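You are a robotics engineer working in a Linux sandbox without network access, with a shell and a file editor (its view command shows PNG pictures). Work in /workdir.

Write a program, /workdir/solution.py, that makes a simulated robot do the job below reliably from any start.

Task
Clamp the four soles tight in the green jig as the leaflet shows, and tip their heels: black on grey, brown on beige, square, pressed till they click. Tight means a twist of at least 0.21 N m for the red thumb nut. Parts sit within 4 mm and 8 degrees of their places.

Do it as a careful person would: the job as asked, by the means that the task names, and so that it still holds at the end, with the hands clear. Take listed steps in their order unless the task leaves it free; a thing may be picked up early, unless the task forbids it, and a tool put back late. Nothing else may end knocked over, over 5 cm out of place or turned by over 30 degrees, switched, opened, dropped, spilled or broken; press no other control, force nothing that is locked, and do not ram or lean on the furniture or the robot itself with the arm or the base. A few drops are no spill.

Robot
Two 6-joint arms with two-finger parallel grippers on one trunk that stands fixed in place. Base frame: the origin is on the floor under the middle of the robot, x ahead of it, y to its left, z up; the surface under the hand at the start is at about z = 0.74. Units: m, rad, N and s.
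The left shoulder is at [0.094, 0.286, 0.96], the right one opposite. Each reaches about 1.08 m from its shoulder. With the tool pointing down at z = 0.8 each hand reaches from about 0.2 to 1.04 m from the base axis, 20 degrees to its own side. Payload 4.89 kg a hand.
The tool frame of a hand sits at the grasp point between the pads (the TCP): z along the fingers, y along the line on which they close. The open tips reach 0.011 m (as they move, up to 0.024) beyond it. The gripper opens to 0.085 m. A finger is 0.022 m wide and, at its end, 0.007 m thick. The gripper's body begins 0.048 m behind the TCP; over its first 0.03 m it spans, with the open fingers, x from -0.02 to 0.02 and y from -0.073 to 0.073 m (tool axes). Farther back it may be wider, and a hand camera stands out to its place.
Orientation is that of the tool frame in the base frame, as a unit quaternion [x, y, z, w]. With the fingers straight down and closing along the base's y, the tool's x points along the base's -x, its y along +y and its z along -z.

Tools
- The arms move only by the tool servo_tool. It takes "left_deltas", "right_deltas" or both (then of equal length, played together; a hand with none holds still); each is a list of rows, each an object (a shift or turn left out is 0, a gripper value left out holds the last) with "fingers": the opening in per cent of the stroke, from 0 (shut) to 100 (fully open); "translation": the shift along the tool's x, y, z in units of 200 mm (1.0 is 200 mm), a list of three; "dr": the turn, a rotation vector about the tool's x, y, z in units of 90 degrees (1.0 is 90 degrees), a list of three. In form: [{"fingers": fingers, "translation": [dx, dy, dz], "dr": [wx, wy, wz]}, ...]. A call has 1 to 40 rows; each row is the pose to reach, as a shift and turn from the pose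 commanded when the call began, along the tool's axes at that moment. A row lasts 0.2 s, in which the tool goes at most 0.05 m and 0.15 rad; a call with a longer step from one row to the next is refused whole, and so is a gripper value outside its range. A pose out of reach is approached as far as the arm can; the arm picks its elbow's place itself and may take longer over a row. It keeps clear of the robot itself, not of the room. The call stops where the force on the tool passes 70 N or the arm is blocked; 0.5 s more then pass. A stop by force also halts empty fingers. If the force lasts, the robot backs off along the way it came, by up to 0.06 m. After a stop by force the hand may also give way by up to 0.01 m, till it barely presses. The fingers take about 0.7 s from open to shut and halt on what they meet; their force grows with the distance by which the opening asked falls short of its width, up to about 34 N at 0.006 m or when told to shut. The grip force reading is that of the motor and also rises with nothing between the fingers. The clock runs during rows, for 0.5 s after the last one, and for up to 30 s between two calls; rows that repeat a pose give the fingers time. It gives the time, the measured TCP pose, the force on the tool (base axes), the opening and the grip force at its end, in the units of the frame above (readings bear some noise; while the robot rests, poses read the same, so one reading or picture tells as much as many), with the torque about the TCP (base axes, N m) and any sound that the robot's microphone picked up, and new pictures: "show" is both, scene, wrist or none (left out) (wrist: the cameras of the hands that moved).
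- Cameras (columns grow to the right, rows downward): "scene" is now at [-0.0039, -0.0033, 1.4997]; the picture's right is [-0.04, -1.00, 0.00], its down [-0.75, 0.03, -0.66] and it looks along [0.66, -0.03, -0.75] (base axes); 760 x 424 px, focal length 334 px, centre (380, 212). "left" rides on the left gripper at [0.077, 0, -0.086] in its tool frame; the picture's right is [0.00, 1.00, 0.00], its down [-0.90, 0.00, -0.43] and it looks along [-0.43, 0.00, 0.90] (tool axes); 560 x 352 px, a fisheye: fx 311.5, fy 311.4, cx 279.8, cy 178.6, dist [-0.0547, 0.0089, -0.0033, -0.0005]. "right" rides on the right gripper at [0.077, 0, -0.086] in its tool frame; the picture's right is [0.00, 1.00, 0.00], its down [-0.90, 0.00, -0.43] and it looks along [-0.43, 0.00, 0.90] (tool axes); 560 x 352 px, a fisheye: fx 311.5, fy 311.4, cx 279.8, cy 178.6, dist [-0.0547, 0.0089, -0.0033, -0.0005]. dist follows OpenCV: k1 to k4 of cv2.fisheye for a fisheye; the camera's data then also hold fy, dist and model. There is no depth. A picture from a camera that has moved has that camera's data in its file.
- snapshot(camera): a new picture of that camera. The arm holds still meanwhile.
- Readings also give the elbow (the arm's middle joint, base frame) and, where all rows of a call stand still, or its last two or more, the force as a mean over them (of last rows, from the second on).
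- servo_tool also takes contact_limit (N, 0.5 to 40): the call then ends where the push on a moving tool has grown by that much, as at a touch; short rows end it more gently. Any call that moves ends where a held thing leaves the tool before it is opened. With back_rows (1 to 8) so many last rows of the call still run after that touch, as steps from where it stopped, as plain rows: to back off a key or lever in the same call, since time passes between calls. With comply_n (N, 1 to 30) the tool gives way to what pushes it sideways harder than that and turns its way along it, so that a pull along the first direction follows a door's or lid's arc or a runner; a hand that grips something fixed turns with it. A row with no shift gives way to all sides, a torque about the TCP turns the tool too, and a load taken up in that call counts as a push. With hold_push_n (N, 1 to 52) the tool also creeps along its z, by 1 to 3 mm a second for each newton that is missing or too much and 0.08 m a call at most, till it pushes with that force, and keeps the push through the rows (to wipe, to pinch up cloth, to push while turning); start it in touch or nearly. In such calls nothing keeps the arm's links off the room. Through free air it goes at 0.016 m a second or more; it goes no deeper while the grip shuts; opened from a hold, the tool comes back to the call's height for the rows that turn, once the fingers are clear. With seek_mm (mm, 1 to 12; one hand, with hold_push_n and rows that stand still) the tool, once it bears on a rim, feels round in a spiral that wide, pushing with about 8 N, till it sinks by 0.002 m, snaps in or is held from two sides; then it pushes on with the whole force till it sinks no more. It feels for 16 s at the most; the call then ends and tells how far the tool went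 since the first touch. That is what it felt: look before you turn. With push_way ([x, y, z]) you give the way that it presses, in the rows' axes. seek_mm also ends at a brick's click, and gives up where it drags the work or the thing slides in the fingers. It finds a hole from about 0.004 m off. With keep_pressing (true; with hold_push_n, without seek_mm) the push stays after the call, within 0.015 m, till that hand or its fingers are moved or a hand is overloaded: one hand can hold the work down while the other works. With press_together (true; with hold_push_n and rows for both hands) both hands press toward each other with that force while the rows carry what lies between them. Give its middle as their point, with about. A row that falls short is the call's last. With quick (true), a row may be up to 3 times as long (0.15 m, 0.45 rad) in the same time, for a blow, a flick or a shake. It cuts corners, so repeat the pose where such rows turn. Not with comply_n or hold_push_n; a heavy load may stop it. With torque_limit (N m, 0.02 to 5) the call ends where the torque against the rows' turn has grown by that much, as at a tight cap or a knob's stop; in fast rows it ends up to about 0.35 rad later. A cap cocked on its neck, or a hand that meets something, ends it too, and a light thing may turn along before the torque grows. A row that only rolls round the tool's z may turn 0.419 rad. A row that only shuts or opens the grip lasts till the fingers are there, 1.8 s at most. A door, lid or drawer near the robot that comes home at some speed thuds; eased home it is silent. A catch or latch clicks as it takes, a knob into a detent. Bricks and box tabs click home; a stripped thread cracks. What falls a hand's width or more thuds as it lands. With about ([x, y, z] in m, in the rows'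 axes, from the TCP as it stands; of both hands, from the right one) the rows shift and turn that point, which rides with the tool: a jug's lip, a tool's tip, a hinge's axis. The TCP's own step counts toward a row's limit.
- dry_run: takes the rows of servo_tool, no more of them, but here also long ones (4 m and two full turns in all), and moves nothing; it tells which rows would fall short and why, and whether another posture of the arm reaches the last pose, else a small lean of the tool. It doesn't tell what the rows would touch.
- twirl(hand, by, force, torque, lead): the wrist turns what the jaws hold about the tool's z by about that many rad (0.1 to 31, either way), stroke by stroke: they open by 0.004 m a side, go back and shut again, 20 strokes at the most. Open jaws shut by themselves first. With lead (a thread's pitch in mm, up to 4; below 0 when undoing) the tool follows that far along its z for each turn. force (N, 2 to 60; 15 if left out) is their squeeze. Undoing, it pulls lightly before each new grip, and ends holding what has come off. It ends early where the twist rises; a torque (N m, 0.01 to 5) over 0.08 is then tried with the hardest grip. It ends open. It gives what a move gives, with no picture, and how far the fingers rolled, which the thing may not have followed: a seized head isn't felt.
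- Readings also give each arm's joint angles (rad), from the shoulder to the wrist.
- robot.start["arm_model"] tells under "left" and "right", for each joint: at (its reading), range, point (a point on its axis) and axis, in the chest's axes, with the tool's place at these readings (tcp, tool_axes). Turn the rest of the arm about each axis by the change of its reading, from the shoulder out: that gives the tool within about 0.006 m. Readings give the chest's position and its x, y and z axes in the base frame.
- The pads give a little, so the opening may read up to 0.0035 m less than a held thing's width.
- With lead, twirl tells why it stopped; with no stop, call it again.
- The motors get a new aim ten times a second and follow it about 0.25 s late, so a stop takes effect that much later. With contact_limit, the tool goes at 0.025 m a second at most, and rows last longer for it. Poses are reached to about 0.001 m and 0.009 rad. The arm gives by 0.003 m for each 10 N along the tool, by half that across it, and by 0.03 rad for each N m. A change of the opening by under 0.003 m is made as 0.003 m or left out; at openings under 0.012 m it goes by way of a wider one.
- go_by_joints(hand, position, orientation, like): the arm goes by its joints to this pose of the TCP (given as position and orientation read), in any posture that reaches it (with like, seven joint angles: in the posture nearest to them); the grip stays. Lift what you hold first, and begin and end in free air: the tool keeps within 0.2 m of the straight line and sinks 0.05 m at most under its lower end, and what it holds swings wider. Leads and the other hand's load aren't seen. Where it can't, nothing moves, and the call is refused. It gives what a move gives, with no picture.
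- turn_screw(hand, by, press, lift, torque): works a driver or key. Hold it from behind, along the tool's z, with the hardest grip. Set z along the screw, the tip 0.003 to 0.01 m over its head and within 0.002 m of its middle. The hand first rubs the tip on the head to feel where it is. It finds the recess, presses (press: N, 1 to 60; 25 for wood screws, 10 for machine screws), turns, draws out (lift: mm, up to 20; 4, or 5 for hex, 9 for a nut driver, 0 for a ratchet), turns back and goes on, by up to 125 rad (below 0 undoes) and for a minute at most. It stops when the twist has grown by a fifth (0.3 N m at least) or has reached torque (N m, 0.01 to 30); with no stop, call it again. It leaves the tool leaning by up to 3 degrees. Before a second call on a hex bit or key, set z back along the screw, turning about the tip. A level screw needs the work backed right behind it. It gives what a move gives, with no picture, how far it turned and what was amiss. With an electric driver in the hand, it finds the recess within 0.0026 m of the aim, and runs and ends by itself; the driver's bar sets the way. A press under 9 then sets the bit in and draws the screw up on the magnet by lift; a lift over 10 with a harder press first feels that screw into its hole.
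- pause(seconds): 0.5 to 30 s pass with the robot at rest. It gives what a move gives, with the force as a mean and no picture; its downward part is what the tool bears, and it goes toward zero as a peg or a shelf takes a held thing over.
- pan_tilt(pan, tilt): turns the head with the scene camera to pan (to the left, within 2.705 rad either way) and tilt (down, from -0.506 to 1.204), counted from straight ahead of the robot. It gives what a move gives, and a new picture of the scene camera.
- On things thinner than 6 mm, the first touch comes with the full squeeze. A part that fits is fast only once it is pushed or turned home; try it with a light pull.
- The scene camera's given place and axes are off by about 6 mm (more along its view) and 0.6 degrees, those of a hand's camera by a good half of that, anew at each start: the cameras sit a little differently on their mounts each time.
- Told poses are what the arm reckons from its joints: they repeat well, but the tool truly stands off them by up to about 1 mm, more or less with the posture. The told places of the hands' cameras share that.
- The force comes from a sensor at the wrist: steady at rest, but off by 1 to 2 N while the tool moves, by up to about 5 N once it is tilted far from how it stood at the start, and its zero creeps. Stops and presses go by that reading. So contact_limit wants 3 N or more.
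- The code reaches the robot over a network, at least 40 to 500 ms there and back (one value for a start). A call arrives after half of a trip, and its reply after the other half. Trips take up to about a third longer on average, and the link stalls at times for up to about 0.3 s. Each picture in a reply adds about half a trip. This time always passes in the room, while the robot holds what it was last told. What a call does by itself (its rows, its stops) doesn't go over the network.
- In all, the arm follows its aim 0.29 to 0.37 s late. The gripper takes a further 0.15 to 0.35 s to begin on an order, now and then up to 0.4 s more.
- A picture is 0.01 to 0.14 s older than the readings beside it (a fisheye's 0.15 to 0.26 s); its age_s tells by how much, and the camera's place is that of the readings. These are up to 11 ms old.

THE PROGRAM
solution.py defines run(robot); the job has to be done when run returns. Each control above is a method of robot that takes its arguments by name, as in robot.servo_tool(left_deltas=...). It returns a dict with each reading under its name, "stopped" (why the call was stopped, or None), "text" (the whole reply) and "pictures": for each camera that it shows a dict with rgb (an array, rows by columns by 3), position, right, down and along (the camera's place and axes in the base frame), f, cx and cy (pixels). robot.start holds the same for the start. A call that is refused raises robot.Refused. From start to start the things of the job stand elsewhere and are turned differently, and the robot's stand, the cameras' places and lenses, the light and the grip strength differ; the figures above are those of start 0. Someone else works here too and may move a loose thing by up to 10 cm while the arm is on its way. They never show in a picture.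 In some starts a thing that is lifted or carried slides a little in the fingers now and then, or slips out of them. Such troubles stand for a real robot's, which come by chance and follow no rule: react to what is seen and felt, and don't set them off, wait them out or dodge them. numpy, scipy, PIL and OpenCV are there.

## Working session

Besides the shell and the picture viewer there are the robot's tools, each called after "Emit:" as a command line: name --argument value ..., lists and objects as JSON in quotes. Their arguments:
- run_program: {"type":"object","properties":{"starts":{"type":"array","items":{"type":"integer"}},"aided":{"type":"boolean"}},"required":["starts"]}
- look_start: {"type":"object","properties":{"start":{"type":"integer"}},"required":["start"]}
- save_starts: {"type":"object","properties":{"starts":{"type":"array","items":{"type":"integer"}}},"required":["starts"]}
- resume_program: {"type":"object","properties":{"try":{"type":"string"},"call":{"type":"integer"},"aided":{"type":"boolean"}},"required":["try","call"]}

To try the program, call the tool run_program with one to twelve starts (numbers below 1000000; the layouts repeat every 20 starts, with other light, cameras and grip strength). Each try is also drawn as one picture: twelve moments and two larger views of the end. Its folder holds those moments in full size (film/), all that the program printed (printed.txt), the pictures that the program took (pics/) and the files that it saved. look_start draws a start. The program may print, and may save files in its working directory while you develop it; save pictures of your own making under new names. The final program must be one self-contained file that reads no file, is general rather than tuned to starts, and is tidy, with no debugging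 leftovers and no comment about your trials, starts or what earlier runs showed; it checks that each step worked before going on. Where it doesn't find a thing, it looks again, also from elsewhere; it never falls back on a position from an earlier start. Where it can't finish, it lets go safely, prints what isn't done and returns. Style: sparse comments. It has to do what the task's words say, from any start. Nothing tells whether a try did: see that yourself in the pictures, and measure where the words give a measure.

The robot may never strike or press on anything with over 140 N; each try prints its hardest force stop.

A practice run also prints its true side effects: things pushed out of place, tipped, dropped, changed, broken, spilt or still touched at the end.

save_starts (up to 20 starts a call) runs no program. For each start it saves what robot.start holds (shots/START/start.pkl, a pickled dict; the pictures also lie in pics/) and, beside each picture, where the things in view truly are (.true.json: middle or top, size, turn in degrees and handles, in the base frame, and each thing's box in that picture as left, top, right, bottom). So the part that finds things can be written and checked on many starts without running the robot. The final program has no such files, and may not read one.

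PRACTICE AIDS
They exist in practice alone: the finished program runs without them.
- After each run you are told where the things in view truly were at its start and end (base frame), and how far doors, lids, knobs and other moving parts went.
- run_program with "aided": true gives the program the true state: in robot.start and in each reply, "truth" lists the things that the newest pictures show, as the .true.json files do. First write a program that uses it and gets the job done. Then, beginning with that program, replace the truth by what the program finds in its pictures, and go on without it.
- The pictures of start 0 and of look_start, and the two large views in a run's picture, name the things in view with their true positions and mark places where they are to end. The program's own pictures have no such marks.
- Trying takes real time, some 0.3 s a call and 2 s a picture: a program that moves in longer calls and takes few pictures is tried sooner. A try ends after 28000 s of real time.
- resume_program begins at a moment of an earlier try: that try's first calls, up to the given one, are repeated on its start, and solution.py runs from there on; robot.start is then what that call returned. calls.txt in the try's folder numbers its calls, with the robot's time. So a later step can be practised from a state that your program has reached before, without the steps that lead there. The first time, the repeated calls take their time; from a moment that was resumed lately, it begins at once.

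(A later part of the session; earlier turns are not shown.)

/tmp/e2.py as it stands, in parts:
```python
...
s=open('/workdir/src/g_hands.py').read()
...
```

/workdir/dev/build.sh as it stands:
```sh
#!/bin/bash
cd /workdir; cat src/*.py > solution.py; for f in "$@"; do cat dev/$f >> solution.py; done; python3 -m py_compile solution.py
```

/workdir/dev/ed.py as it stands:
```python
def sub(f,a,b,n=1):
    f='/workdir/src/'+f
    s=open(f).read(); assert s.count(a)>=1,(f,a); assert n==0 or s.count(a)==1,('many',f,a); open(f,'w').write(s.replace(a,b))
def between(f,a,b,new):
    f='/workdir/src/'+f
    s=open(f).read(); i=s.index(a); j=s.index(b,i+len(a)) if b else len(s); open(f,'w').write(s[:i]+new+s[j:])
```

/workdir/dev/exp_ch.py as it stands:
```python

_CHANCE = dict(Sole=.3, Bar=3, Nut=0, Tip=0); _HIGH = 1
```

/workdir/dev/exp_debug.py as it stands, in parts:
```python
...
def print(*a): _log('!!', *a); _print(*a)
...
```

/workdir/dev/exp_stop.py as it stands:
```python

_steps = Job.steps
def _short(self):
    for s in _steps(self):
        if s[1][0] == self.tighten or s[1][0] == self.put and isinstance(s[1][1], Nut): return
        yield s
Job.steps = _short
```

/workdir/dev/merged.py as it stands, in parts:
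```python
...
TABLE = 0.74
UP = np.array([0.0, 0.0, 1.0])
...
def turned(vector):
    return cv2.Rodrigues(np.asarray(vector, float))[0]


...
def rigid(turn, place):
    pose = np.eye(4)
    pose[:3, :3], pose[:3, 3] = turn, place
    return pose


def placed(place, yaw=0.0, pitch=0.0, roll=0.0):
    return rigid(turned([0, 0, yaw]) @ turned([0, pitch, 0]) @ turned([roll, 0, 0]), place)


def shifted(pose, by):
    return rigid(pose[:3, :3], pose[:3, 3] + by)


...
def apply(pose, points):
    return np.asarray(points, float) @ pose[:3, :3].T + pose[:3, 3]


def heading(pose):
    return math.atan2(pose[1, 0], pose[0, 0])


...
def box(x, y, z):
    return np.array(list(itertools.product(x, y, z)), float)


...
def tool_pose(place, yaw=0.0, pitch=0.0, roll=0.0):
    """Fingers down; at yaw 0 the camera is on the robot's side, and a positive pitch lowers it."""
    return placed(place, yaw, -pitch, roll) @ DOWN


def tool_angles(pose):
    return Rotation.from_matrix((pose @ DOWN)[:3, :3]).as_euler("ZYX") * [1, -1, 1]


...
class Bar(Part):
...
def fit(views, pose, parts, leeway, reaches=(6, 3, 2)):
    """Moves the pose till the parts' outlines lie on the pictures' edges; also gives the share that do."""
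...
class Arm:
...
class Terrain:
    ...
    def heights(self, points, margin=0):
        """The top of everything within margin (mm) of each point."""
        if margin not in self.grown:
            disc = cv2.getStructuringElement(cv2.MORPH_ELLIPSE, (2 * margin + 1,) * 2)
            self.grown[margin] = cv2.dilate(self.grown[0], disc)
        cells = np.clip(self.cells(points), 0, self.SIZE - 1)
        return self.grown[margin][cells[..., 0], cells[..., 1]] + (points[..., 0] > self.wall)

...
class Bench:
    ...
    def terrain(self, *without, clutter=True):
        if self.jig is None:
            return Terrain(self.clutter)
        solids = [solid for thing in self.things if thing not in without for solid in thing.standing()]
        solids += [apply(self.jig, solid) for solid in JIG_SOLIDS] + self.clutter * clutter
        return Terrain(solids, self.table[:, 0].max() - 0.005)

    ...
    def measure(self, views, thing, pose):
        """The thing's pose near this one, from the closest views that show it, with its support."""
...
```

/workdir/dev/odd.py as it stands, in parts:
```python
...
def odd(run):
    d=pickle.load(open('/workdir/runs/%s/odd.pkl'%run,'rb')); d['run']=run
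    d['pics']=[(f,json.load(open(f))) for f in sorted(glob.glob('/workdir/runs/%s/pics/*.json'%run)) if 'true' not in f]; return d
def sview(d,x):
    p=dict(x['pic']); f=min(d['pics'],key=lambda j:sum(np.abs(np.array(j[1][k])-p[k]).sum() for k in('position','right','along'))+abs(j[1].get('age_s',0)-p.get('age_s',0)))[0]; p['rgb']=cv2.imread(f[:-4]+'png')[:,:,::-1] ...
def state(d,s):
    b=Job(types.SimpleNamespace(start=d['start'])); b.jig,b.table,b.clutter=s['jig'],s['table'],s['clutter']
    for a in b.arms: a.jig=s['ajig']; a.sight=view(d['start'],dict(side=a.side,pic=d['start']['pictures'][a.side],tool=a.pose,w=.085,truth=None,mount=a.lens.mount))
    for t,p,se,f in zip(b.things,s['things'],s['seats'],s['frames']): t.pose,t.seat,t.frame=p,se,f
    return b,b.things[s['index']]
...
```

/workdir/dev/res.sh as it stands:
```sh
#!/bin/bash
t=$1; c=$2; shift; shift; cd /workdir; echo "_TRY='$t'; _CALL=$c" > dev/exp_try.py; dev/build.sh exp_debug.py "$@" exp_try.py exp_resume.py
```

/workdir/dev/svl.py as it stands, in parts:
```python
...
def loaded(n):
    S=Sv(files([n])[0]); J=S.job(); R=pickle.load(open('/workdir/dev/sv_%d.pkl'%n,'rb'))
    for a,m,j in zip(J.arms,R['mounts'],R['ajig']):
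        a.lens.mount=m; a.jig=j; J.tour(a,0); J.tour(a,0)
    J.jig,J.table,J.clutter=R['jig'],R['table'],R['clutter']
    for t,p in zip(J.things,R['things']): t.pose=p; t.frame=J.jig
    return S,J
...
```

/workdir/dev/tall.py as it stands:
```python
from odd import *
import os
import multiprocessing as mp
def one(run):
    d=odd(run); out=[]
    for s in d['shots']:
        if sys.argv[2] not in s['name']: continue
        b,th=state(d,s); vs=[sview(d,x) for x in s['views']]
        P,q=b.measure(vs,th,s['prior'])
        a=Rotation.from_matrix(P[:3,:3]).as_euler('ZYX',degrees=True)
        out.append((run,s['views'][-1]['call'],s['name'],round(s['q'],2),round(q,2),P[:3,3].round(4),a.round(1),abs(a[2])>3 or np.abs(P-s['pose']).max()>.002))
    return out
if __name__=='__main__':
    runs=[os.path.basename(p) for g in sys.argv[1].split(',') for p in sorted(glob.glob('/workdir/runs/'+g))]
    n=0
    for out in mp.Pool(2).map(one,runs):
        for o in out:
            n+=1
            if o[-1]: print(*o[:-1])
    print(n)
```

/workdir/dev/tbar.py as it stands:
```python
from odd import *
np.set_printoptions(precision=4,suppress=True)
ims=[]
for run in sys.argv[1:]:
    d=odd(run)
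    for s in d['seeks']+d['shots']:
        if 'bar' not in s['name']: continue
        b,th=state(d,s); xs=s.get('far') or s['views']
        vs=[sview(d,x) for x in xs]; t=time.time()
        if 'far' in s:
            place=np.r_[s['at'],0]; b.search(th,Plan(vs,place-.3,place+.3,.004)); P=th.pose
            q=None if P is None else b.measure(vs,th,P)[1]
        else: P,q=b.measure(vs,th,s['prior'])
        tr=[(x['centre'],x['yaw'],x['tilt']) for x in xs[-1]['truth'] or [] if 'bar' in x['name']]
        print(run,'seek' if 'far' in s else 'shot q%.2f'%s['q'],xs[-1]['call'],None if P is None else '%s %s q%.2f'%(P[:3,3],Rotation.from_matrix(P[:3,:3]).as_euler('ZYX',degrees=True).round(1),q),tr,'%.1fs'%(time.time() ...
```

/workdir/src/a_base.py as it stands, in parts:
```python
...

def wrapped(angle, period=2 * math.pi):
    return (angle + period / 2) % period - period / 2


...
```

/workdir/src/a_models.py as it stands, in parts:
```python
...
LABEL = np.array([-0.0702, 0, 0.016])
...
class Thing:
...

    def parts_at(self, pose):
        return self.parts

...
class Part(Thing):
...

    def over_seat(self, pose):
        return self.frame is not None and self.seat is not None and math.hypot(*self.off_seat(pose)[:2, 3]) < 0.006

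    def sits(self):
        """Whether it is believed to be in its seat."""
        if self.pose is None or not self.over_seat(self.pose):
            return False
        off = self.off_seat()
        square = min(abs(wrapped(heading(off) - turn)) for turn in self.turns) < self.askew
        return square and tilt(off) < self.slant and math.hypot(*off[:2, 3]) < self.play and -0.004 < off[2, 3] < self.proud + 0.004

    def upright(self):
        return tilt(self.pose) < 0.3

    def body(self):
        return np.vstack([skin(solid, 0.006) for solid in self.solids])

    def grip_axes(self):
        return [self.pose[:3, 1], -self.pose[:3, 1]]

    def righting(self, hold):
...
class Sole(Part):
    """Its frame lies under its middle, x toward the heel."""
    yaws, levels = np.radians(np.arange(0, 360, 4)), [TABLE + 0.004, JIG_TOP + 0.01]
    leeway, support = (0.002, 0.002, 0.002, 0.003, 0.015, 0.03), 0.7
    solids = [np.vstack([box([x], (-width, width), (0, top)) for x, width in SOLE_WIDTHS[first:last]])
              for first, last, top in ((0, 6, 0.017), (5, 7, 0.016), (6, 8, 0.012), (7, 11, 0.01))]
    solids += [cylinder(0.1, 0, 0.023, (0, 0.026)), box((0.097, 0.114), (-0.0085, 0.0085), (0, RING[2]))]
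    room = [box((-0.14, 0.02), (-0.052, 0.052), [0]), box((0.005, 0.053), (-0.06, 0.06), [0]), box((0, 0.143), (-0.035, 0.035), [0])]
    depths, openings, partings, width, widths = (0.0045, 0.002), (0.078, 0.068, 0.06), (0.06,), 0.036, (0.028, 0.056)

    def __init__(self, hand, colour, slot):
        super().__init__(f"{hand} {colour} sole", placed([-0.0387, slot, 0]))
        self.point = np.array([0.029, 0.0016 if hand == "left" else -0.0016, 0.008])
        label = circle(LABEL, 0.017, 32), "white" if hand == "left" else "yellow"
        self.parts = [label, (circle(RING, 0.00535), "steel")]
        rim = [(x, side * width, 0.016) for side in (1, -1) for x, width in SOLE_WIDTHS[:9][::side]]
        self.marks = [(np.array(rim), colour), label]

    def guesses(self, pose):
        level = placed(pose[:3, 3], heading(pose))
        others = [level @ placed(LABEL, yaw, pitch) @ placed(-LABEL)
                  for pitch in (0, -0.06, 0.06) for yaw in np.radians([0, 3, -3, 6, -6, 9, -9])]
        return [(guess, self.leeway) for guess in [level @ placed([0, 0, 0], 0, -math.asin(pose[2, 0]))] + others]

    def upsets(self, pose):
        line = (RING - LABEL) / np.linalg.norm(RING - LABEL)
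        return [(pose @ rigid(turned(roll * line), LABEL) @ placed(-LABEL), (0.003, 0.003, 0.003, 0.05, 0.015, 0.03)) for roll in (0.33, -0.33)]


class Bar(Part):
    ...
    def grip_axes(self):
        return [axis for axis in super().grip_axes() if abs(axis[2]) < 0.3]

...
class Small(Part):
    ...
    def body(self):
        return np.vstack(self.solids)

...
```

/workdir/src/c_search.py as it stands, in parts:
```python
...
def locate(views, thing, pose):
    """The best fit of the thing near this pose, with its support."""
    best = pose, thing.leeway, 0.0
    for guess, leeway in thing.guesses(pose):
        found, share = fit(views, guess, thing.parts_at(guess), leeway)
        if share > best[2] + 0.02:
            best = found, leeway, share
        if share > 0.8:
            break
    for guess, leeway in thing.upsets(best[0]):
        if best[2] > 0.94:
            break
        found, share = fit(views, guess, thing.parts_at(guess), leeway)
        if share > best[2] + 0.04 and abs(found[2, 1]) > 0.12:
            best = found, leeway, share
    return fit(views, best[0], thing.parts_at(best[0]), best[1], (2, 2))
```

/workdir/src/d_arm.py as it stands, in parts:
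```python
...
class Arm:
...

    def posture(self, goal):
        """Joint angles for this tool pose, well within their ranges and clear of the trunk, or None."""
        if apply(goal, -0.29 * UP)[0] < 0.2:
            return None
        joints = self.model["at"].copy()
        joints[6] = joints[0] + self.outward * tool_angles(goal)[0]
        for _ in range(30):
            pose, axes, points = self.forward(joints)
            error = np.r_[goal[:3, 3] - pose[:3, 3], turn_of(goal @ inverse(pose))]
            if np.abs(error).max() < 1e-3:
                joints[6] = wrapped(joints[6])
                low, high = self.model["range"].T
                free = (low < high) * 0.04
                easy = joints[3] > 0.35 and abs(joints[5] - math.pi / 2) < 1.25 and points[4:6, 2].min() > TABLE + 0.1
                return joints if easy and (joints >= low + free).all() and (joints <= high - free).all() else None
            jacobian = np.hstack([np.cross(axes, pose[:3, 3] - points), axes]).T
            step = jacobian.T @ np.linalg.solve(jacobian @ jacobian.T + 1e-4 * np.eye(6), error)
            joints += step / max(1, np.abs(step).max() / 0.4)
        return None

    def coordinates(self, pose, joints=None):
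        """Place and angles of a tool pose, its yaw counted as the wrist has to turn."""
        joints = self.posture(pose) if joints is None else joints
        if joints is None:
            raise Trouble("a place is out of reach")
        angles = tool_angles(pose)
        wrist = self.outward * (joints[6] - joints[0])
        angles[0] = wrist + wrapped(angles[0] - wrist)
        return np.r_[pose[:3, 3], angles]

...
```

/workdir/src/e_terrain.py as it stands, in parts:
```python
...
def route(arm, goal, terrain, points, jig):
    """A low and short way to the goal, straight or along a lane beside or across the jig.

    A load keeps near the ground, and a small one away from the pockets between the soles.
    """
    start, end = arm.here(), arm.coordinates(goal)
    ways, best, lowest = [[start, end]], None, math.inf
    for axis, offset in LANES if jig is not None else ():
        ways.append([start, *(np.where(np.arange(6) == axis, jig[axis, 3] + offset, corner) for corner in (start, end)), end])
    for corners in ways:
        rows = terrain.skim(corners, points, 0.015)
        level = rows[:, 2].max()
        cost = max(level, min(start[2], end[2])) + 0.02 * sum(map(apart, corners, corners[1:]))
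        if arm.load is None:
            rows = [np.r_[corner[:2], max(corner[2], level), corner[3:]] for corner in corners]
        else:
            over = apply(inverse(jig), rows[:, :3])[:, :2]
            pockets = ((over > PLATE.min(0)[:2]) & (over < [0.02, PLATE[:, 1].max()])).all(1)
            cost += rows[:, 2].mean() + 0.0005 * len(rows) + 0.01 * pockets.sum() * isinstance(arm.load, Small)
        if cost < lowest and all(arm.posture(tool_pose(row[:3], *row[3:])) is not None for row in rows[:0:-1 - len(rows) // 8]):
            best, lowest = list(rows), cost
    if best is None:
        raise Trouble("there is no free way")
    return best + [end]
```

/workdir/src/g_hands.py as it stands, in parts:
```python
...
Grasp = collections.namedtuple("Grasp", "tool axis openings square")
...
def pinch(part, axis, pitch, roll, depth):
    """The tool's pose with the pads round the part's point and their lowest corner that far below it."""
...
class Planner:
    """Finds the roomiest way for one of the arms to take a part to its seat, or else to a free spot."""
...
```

View /workdir/v/m.png

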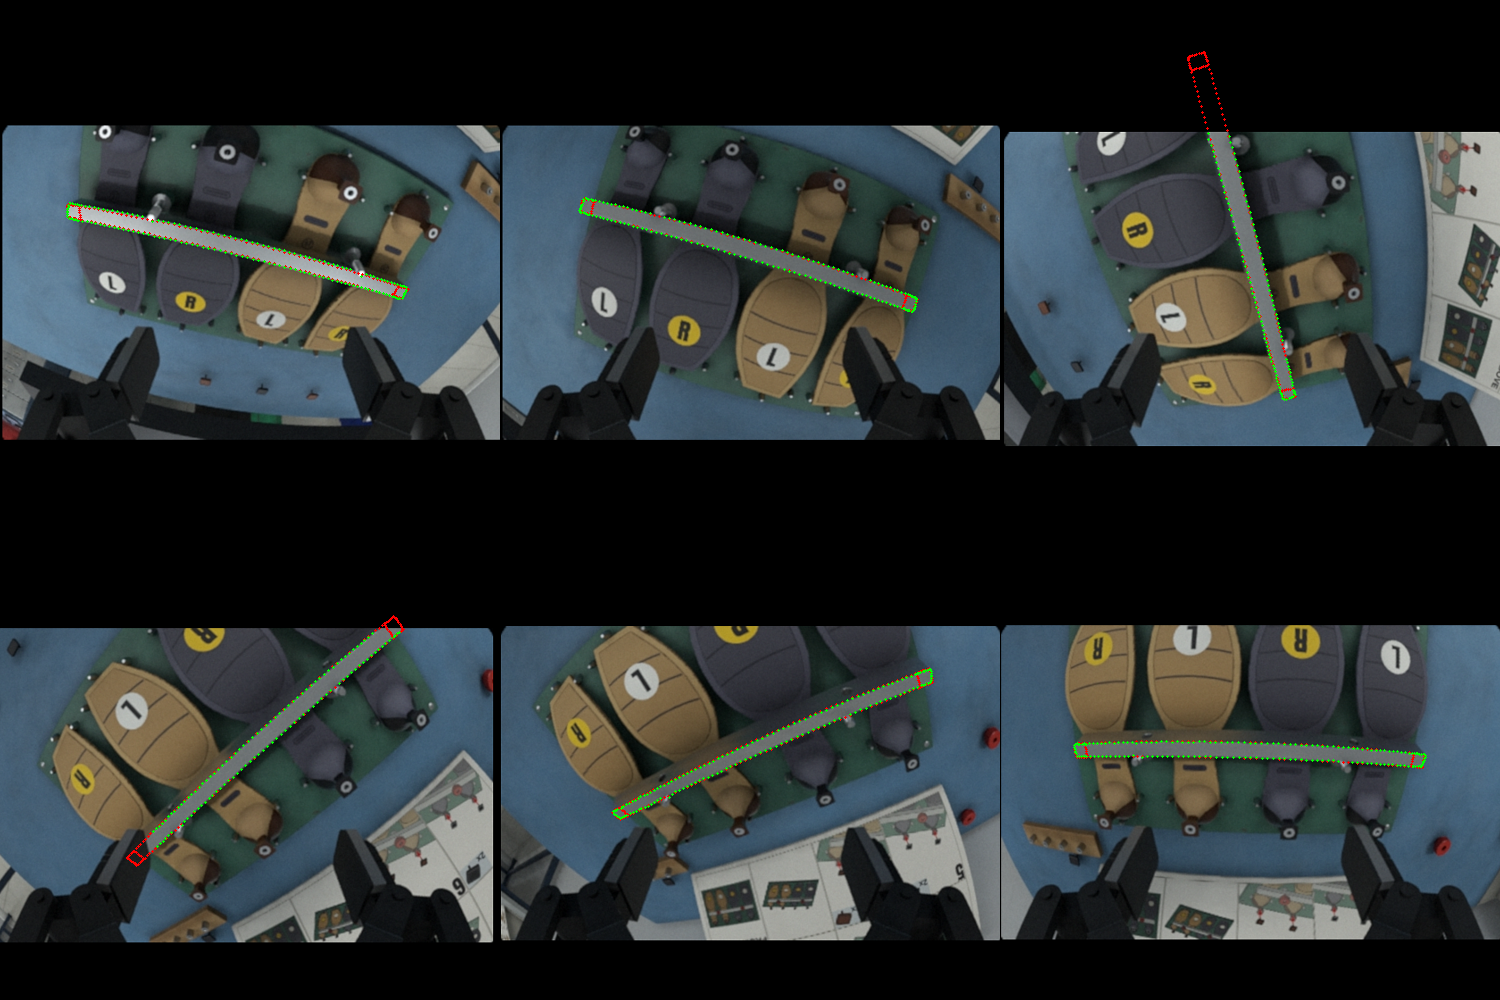

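```bash
cd /workdir/dev; cat > t.py <<'EOF'
import sys; sys.path.insert(0,'/workdir/dev')
from ed import *
between('a_models.py','''    def parts_at(self, pose):
        if abs(pose[2, 2]) > 0.35''','''    def grip_axes(self):
        return [axis for axis in super''','''    def over_seat(self, pose):
        return abs(pose[2, 1]) < 0.12 and super().over_seat(pose)

    def parts_at(self, pose):
        if abs(pose[2, 2]) > 0.5:
            return self.marks if self.over_seat(pose) else self.parts
        narrow = [math.copysign(0.012, pose[2, 1])]
        return [(box(span, narrow, (-0.007, 0.007)), "steel") for span in ((-0.175, 0.175), (-0.175, -0.13), (0.13, 0.175))]

    def guesses(self, pose):
        if self.over_seat(pose):
            return [(pose, (0.0, *self.leeway[1:]))]
        return [(pose @ placed([x, 0, 0]), self.leeway) for x in (0, 0.005, -0.005, 0.01, -0.01, 0.015, -0.015)]

    def upsets(self, pose):
        level = placed(pose[:3, 3], heading(pose), -math.asin(pose[2, 0]))
        return [level @ placed([x, y, 0.003], roll=roll)
                for x in (0, 0.007, -0.007) for y in (0, 0.005, -0.005) for roll in (0.4, -0.4, 0.85, -0.85, math.pi / 2)]

''')
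sub('a_models.py','''        return [(pose @ rigid(turned(roll * line), LABEL) @ placed(-LABEL), (0.003, 0.003, 0.003, 0.05, 0.015, 0.03)) for roll in (0.33, -0.33)]''',
'''        return [pose @ rigid(turned(roll * line), LABEL) @ placed(-LABEL) for roll in (0.33, -0.33)]''')
between('c_search.py','    for guess, leeway in thing.upsets','    return fit(views, best[0]','''    leeway = 0.003, 0.003, 0.003, 0.05, *thing.leeway[4:]
    for guess in thing.upsets(best[0]):
        if best[2] > 0.9 + 0.04 * (abs(best[0][2, 1]) < 0.12):
            break
        found, share = fit(views, guess, thing.parts_at(guess), leeway)
        if share > best[2] + 0.04 and abs(found[2, 1]) > 0.12:
            best = found, leeway, share
''')
sub('c_search.py','if best[2] > 0.9 + 0.04 * (abs(best[0][2, 1]) < 0.12):','if best[2] > 0.93:')
between('d_arm.py','    def posture','        joints = self.model["at"].copy()','''    def posture(self, goal, spare=0.02):
        """Joint angles for this tool pose, within their ranges and clear of the trunk with something to spare, or None."""
        if apply(goal, -0.29 * UP)[0] < 0.19 + spare:
            return None
''')
sub('d_arm.py','''                free = (low < high) * 0.04
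                easy = joints[3] > 0.35 and abs(joints[5] - math.pi / 2) < 1.25 and points[4:6, 2].min() > TABLE + 0.1
''','''                free = (low < high) * (0.02 + spare)
                easy = (joints[3] > 0.25 + 5 * spare and abs(joints[5] - math.pi / 2) < 1.29 - 2 * spare
                        and points[4:6, 2].min() > TABLE + 0.09 + spare / 2)
''')
sub('d_arm.py','joints = self.posture(pose) if joints is None','joints = self.posture(pose, 0) if joints is None')
sub('e_terrain.py','arm.posture(tool_pose(row[:3], *row[3:])) is not None','arm.posture(tool_pose(row[:3], *row[3:]), 0) is not None')
EOF
python3 t.py; python3 tbar.py 037_start525 036_start526 034_start525 034_start526 | cut -c1-170; python3 tall.py '030_*,033_*,034_*' bar
```

```text
037_start525 seek 6 [0.6408 0.1032 0.7806] [ 90.    0.1 -45.5] q0.87 [([0.641, 0.103, 0.781], -90.0, 133)] 7.0s
037_start525 seek 27 [0.6443 0.1081 0.778 ] [ 90.4  -0.1 101.3] q0.88 [([0.644, 0.108, 0.778], -90.0, 103)] 14.1s
037_start525 seek 32 [0.6447 0.1081 0.7768] [ 90.3  -0.2 100.6] q0.88 [([0.644, 0.108, 0.778], -90.0, 103)] 13.9s
037_start525 seek 37 [0.6444 0.1082 0.7781] [90.4 -0.1 99.9] q0.85 [([0.644, 0.108, 0.778], -90.0, 103)] 13.2s
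037_start525 seek 82 [0.6444 0.1084 0.7775] [ 90.3  -0.1 100.8] q0.86 [([0.644, 0.108, 0.778], -90.0, 103)] 10.6s
037_start525 seek 87 [0.6442 0.1086 0.7778] [ 90.3  -0.  101.6] q0.80 [([0.644, 0.108, 0.778], -90.0, 103)] 8.1s
037_start525 seek 92 [0.6441 0.1083 0.7774] [ 90.3  -0.  102.1] q0.84 [([0.644, 0.108, 0.778], -90.0, 103)] 6.3s
037_start525 shot q0.24 3 [0.6466 0.1037 0.7725] [89.9 -0.2 93.3] q0.62 [([0.641, 0.103, 0.781], -90.0, 133)] 1.7s
037_start525 shot q0.92 8 [0.6407 0.1032 0.7805] [ 90.    0.1 -45.4] q0.92 [([0.641, 0.103, 0.781], -90.0, 133)] 1.9s
037_start525 shot q0.49 22 [0.6444 0.1081 0.7775] [ 90.3  -0.1 101.1] q0.75 [([0.644, 0.108, 0.778], -90.0, 103)] 1.8s
037_start525 shot q0.42 24 [0.6441 0.1057 0.7788] [ 90.3  -0.1 102.6] q0.62 [([0.644, 0.108, 0.778], -90.0, 103)] 1.8s
037_start525 shot q0.44 29 [0.6442 0.1087 0.7781] [ 90.4   0.1 102. ] q0.83 [([0.644, 0.108, 0.778], -90.0, 103)] 1.9s
037_start525 shot q0.23 34 [0.6442 0.1082 0.7776] [ 90.3   0.1 101.9] q0.85 [([0.644, 0.108, 0.778], -90.0, 103)] 2.0s
037_start525 shot q0.24 79 [0.6442 0.1085 0.7773] [ 90.4  -0.  102.3] q0.86 [([0.644, 0.108, 0.778], -90.0, 103)] 2.0s
037_start525 shot q0.60 84 [0.6443 0.1097 0.7782] [ 90.3   0.2 100.6] q0.81 [([0.644, 0.108, 0.778], -90.0, 103)] 2.7s
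037_start525 shot q0.24 89 [0.6446 0.1082 0.7775] [90.3 -0.1 99.8] q0.87 [([0.644, 0.108, 0.778], -90.0, 103)] 3.2s
037_start525 shot q0.73 134 [0.6468 0.1084 0.7771] [90.4 -0.  90.5] q0.84 [([0.644, 0.108, 0.778], -90.0, 103)] 2.7s
037_start525 shot q0.98 151 [0.3958 0.0483 0.7473] [-90.3   0.1   5.3] q0.98 [] 2.7s
037_start525 shot q0.97 167 [0.6584 0.1006 0.7717] [-90.2   0.1   0. ] q0.97 [] 0.1s
036_start526 seek 23 [ 0.8191 -0.0005  0.7521] [90.  -0.1 86.4] q0.82 [([0.819, 0.0, 0.752], -90.0, 90)] 12.7s
036_start526 seek 75 [0.4466 0.1495 0.7465] [89.8  0.3 -0. ] q0.98 [([0.446, 0.149, 0.747], -90.0, 0)] 0.6s
036_start526 shot q0.18 20 [ 0.7802 -0.0206  0.7567] [ 87.7   0.8 -50.8] q0.18 [([0.819, 0.0, 0.752], -90.0, 90)] 1.4s
036_start526 shot q0.77 25 [ 0.819  -0.0002  0.7511] [90.  -0.1 89.8] q0.89 [([0.819, 0.0, 0.752], -90.0, 90)] 1.8s
036_start526 shot q0.97 65 [0.4472 0.149  0.7465] [90.  -0.2  2.3] q0.97 [([0.447, 0.149, 0.747], -90.0, 0)] 0.6s
036_start526 shot q0.98 83 [0.4466 0.1493 0.7465] [89.9  0.   0.1] q0.98 [([0.446, 0.149, 0.747], -90.0, 0)] 0.1s
036_start526 shot q0.97 96 [0.7076 0.0001 0.7722] [89.9  0.1 -0.1] q0.97 [([0.707, 0.0, 0.773], -90.0, 0)] 0.1s
034_start525 seek 162 [0.6767 0.1168 0.7686] [90.  -0.  22.8] q0.94 [([0.677, 0.117, 0.769], -90.0, 155)] 1.6s
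034_start525 seek 214 [0.6406 0.1031 0.7805] [ 90.   -0.1 -45.5] q0.86 [([0.641, 0.103, 0.781], -90.0, 133)] 8.3s
034_start525 shot q0.95 144 [0.8059 0.1373 0.7464] [89.1  0.  -0. ] q0.95 [([0.806, 0.137, 0.747], -91.0, 0)] 0.1s
034_start525 shot q0.45 164 [0.677  0.1171 0.7681] [90.  -0.1 23.2] q0.91 [([0.677, 0.117, 0.769], -90.0, 155)] 2.9s
034_start525 shot q0.82 167 [0.677  0.1169 0.769 ] [90.  -0.  21.9] q0.95 [([0.677, 0.117, 0.769], -90.0, 155)] 0.2s
034_start525 shot q0.96 176 [0.6854 0.117  0.7651] [90.   0.1  1.1] q0.96 [([0.685, 0.117, 0.765], -90.0, 171)] 0.1s
034_start525 shot q0.97 201 [0.4049 0.0507 0.7461] [89.8 -0.1  5.2] q0.97 [([0.406, 0.051, 0.747], -90.0, 180)] 0.1s
034_start526 seek 184 [ 0.8194 -0.0004  0.7517] [90.  -0.1 86.2] q0.82 [([0.819, 0.0, 0.752], -90.0, 90)] 15.9s
034_start526 shot q0.96 170 [0.8504 0.0004 0.7466] [89.9  0.1 -0.1] q0.96 [([0.85, 0.0, 0.747], -90.0, 0)] 0.1s
033_start517 142 clamp bar 0.16 0.77 [0.79 0.07 0.75] [93.4 -1.2 -4.3]
034_start525 164 clamp bar 0.45 0.91 [0.68 0.12 0.77] [90.  -0.1 23.2]
034_start525 167 clamp bar 0.82 0.95 [0.68 0.12 0.77] [90.  -0.  21.9]
034_start525 201 clamp bar 0.97 0.97 [0.4  0.05 0.75] [89.8 -0.1  5.2]
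71
```

```bash
cd /workdir/dev; cat > t.py <<'EOF'
import sys; sys.path.insert(0,'/workdir/dev')
from ed import *
sub('a_base.py','''def wrapped(angle''','''def unrolled(pose):
    return placed(pose[:3, 3], heading(pose), -math.asin(pose[2, 0]))


def wrapped(angle''')
sub('a_models.py','''[level @ placed([0, 0, 0], 0, -math.asin(pose[2, 0]))] + others''','''[unrolled(pose)] + others''')
sub('a_models.py','''            return [(pose, (0.0, *self.leeway[1:]))]
        return [(pose @ placed([x, 0, 0]), self.leeway) for x in (0, 0.005''','''            return [(unrolled(pose), (0.0, *self.leeway[1:]))]
        return [(unrolled(pose) @ placed([x, 0, 0]), self.leeway) for x in (0, 0.005''')
sub('a_models.py','''        level = placed(pose[:3, 3], heading(pose), -math.asin(pose[2, 0]))
        return [level @ placed([x, y, 0.003], roll=roll)''','''        return [unrolled(pose) @ placed([x, y, 0.003], roll=roll)''')
EOF
python3 t.py; python3 tbar.py 037_start525 036_start526 034_start525 | grep shot | cut -c1-170
```

```text
037_start525 shot q0.24 3 [0.6466 0.1037 0.7725] [89.9 -0.2 93.3] q0.62 [([0.641, 0.103, 0.781], -90.0, 133)] 2.3s
037_start525 shot q0.92 8 [0.6406 0.1032 0.7805] [ 90.    0.1 -45.1] q0.92 [([0.641, 0.103, 0.781], -90.0, 133)] 2.9s
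037_start525 shot q0.49 22 [0.6444 0.1081 0.7775] [ 90.3  -0.1 101.1] q0.75 [([0.644, 0.108, 0.778], -90.0, 103)] 2.5s
037_start525 shot q0.42 24 [0.6442 0.0985 0.7788] [ 90.3  -0.1 102.6] q0.68 [([0.644, 0.108, 0.778], -90.0, 103)] 2.2s
037_start525 shot q0.44 29 [0.6443 0.1087 0.7781] [ 90.4   0.1 102. ] q0.83 [([0.644, 0.108, 0.778], -90.0, 103)] 2.4s
037_start525 shot q0.23 34 [0.6442 0.1082 0.7776] [ 90.3   0.1 101.9] q0.85 [([0.644, 0.108, 0.778], -90.0, 103)] 2.4s
037_start525 shot q0.24 79 [0.6442 0.1085 0.7773] [ 90.4  -0.  102.3] q0.86 [([0.644, 0.108, 0.778], -90.0, 103)] 2.3s
037_start525 shot q0.60 84 [0.6443 0.1097 0.7782] [ 90.3   0.2 100.6] q0.81 [([0.644, 0.108, 0.778], -90.0, 103)] 2.3s
037_start525 shot q0.24 89 [0.6446 0.1082 0.7775] [90.3 -0.1 99.8] q0.87 [([0.644, 0.108, 0.778], -90.0, 103)] 2.3s
037_start525 shot q0.73 134 [0.6448 0.1082 0.7771] [90.4 -0.1 99.9] q0.86 [([0.644, 0.108, 0.778], -90.0, 103)] 2.2s
037_start525 shot q0.98 151 [0.3957 0.0481 0.7468] [-90.3   0.2   2.6] q0.98 [] 2.0s
037_start525 shot q0.97 167 [0.6584 0.1006 0.7717] [-90.2   0.1   0. ] q0.97 [] 0.0s
036_start526 shot q0.18 20 [ 0.7802 -0.0206  0.7567] [ 87.7   0.8 -50.8] q0.18 [([0.819, 0.0, 0.752], -90.0, 90)] 2.0s
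036_start526 shot q0.77 25 [ 0.8193 -0.0002  0.7511] [90.  -0.1 88.2] q0.89 [([0.819, 0.0, 0.752], -90.0, 90)] 2.8s
036_start526 shot q0.97 65 [0.4474 0.149  0.7465] [90.  -0.2  0.1] q0.96 [([0.447, 0.149, 0.747], -90.0, 0)] 3.3s
036_start526 shot q0.98 83 [0.4466 0.1493 0.7465] [89.9  0.   0.1] q0.98 [([0.446, 0.149, 0.747], -90.0, 0)] 0.1s
036_start526 shot q0.97 96 [0.7076 0.0001 0.7722] [89.9  0.1 -0.1] q0.97 [([0.707, 0.0, 0.773], -90.0, 0)] 0.1s
034_start525 shot q0.95 144 [0.8059 0.1373 0.7464] [89.1  0.   0.1] q0.95 [([0.806, 0.137, 0.747], -91.0, 0)] 0.1s
034_start525 shot q0.45 164 [0.677  0.1171 0.7681] [90.  -0.1 23.3] q0.91 [([0.677, 0.117, 0.769], -90.0, 155)] 0.6s
034_start525 shot q0.82 167 [0.677  0.1169 0.769 ] [90.  -0.  21.9] q0.95 [([0.677, 0.117, 0.769], -90.0, 155)] 0.2s
034_start525 shot q0.96 176 [0.6854 0.117  0.7652] [90.   0.1  0.3] q0.95 [([0.685, 0.117, 0.765], -90.0, 171)] 0.1s
034_start525 shot q0.97 201 [0.4055 0.0507 0.7461] [89.9 -0.   0.1] q0.97 [([0.406, 0.051, 0.747], -90.0, 180)] 0.1s
```

```bash
cd /workdir; grep -n "unrolled\|def upsets\|def righting\|def withdraw\|spare" src/*.py | cut -c1-170; sed -n '/def square_grasps/,/def best/p' src/g_hands.py; grep -n "rolls" src/*.py; cp -r src bak/src_038
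```

```text
src/a_base.py:61:def unrolled(pose):
src/a_models.py:52:    def upsets(self, pose):
src/a_models.py:93:    def righting(self, hold):
src/a_models.py:132:        return [(guess, self.leeway) for guess in [unrolled(pose)] + others]
src/a_models.py:134:    def upsets(self, pose):
src/a_models.py:163:            return [(unrolled(pose), (0.0, *self.leeway[1:]))]
src/a_models.py:164:        return [(unrolled(pose) @ placed([x, 0, 0]), self.leeway) for x in (0, 0.005, -0.005, 0.01, -0.01, 0.015, -0.015)]
src/a_models.py:166:    def upsets(self, pose):
src/a_models.py:167:        return [unrolled(pose) @ placed([x, y, 0.003], roll=roll)
src/a_models.py:173:    def righting(self, hold):
src/d_arm.py:36:    def posture(self, goal, spare=0.02):
src/d_arm.py:37:        """Joint angles for this tool pose, within their ranges and clear of the trunk with something to spare, or None."""
src/d_arm.py:38:        if apply(goal, -0.29 * UP)[0] < 0.19 + spare:
src/d_arm.py:48:                free = (low < high) * (0.02 + spare)
src/d_arm.py:49:                easy = (joints[3] > 0.25 + 5 * spare and abs(joints[5] - math.pi / 2) < 1.29 - 2 * spare
src/d_arm.py:50:                        and points[4:6, 2].min() > TABLE + 0.09 + spare / 2)
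src/d_arm.py:108:    def withdraw(self):
    def square_grasps(self):
        part = self.part
        for axis, pitch, roll, (rank, depth) in itertools.product(part.grip_axes(), part.leans(), part.rolls, enumerate(part.depths)):
            yield 0.3 * rank, Grasp(pinch(part, axis, pitch, roll, depth), axis, part.openings, True)

    def rough_grasps(self):
        """Any hold on a part that lies too cramped or too askew for a square one."""
        part = self.part
        points = np.vstack(part.standing()) - part.place
        for axis in apply(placed([0, 0, 0], heading(part.pose)), circle(np.zeros(3), 1, 16)):
            opening = round(2 * np.abs(points @ axis).max() + 0.005, 3)
            for pitch, aside, rise in itertools.product((0, 0.3, -0.3), (0, 0.005, -0.005, 0.009, -0.009), (0.002, 0.006, 0.01, 0.014)):
                tool = pinch(part, axis, pitch, 0, -points[:, 2].min() - rise) @ placed([aside, 0, 0])
                if opening < FULL_OPENING:
                    yield 60 * (abs(aside) + rise), Grasp(tool, axis, (opening,), False)

    def best(self, seating, favourite=None):
src/a_models.py:62:    point, rolls, distance, partings = np.zeros(3), [0.0], 0.14, None
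src/a_models.py:146:    depths, rolls, turns = (0.005, 0.002, -0.001), (0.0, 0.12, -0.12), (0.0, math.pi)
src/g_hands.py:92:        for axis, pitch, roll, (rank, depth) in itertools.product(part.grip_axes(), part.leans(), part.rolls, enumerate(part.depths)):
```

```bash
cd /workdir/dev; cat > t.py <<'EOF'
import sys; sys.path.insert(0,'/workdir/dev')
from ed import *
sub('a_models.py','point, rolls, distance, partings = np.zeros(3), [0.0], 0.14, None','point, alongs, rolls, distance, partings = np.zeros(3), [0.0], [0.0], 0.14, None')
sub('a_models.py','''    depths, openings, partings, width, widths = (0.0045, 0.002), (0.078, 0.068, 0.06), (0.06,), 0.036, (0.028, 0.056)
''','''    depths, alongs = (0.0045, 0.002), (0.0, -0.01, 0.012)
    openings, partings, width, widths = (0.078, 0.068, 0.06), (0.06,), 0.036, (0.028, 0.056)
''')
sub('g_hands.py','''            yield 0.3 * rank, Grasp(pinch(part, axis, pitch, roll, depth), axis, part.openings, True)
''','''            for along in part.alongs:
                tool = shifted(pinch(part, axis, pitch, roll, depth), along * part.pose[:3, 0])
                yield 0.3 * rank + 100 * abs(along), Grasp(tool, axis, part.openings, True)
''')
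EOF
python3 t.py; cat > tsole.py <<'EOF'
from odd import *
np.set_printoptions(precision=3,suppress=True)
d=odd('034_start532'); s=min(d['shots'],key=lambda s:abs(s['views'][-1]['call']-241)); b,th=state(d,s)
th.pose,q=b.measure([sview(d,x) for x in s['views']],th,s['prior'])
m=Planner(b,th).best(True); print(m and (m.grasp.tool[:3,3],tool_angles(m.grasp.tool),m.opening,m.seating))
rng=np.random.default_rng(0); n=0; none=[0,0]
while n<60:
    k=rng.integers(4)
    for i,t in enumerate(b.soles): t.pose=b.jig@t.seat if i<k else None
    th=b.soles[k]; off=np.r_[rng.uniform(-.06,.03),rng.uniform(-.04,.04),rng.uniform(0,.008)]; yaw=rng.uniform(-.15,.15)
    th.pose=b.jig@th.seat@placed(off,yaw,0,rng.choice([0,0,.2,-.2]))
    T=b.terrain(th); body=apply(th.pose,th.body())
    if (T.heights(body)-body[:,2]).max()>.022: continue
    n+=1; r=[]
    for j,al in enumerate(([0.],(0,-.01,.012))):
        Sole.alongs=al; m=Planner(b,th).best(True); none[j]+=m is None; r.append(m is not None)
    if not r[1]: print(k,off,round(yaw,2),round(th.pose[2,1],2))
print(n,none)
EOF
export OMP_NUM_THREADS=1 OPENBLAS_NUM_THREADS=1; time python3 tsole.py
```

```text
(array([0.744, 0.01 , 0.789]), array([ 0.086,  0.147, -0.209]), 0.06, True)
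60 [5, 0]
real	0m41.369s
user	0m39.793s
sys	0m1.384s
```

```bash
cd /workdir; echo; echo '
_CHANCE = dict(Sole=.55, Bar=2, Nut=0, Tip=0); _HIGH = 1' > dev/exp_ch.py; dev/build.sh exp_debug.py exp_ch.py exp_slip.py exp_stop.py; cat > dev/sum.sh <<'EOF'
#!/bin/bash
for d in /workdir/runs/$1_start*; do echo "== $(basename $d)"; grep -h "!!\|INJECT\|DRAG\|ROUGH\|passed its limit\|END" $d/log.txt | sed -e 's/Trying to //; s/  */ /g; s/\[ /[/g; s/ \]/]/g' | grep -v "slipped out" | cut -c1-${2:-130}; done
EOF
chmod +x dev/sum.sh
```

```text
(no output)
```

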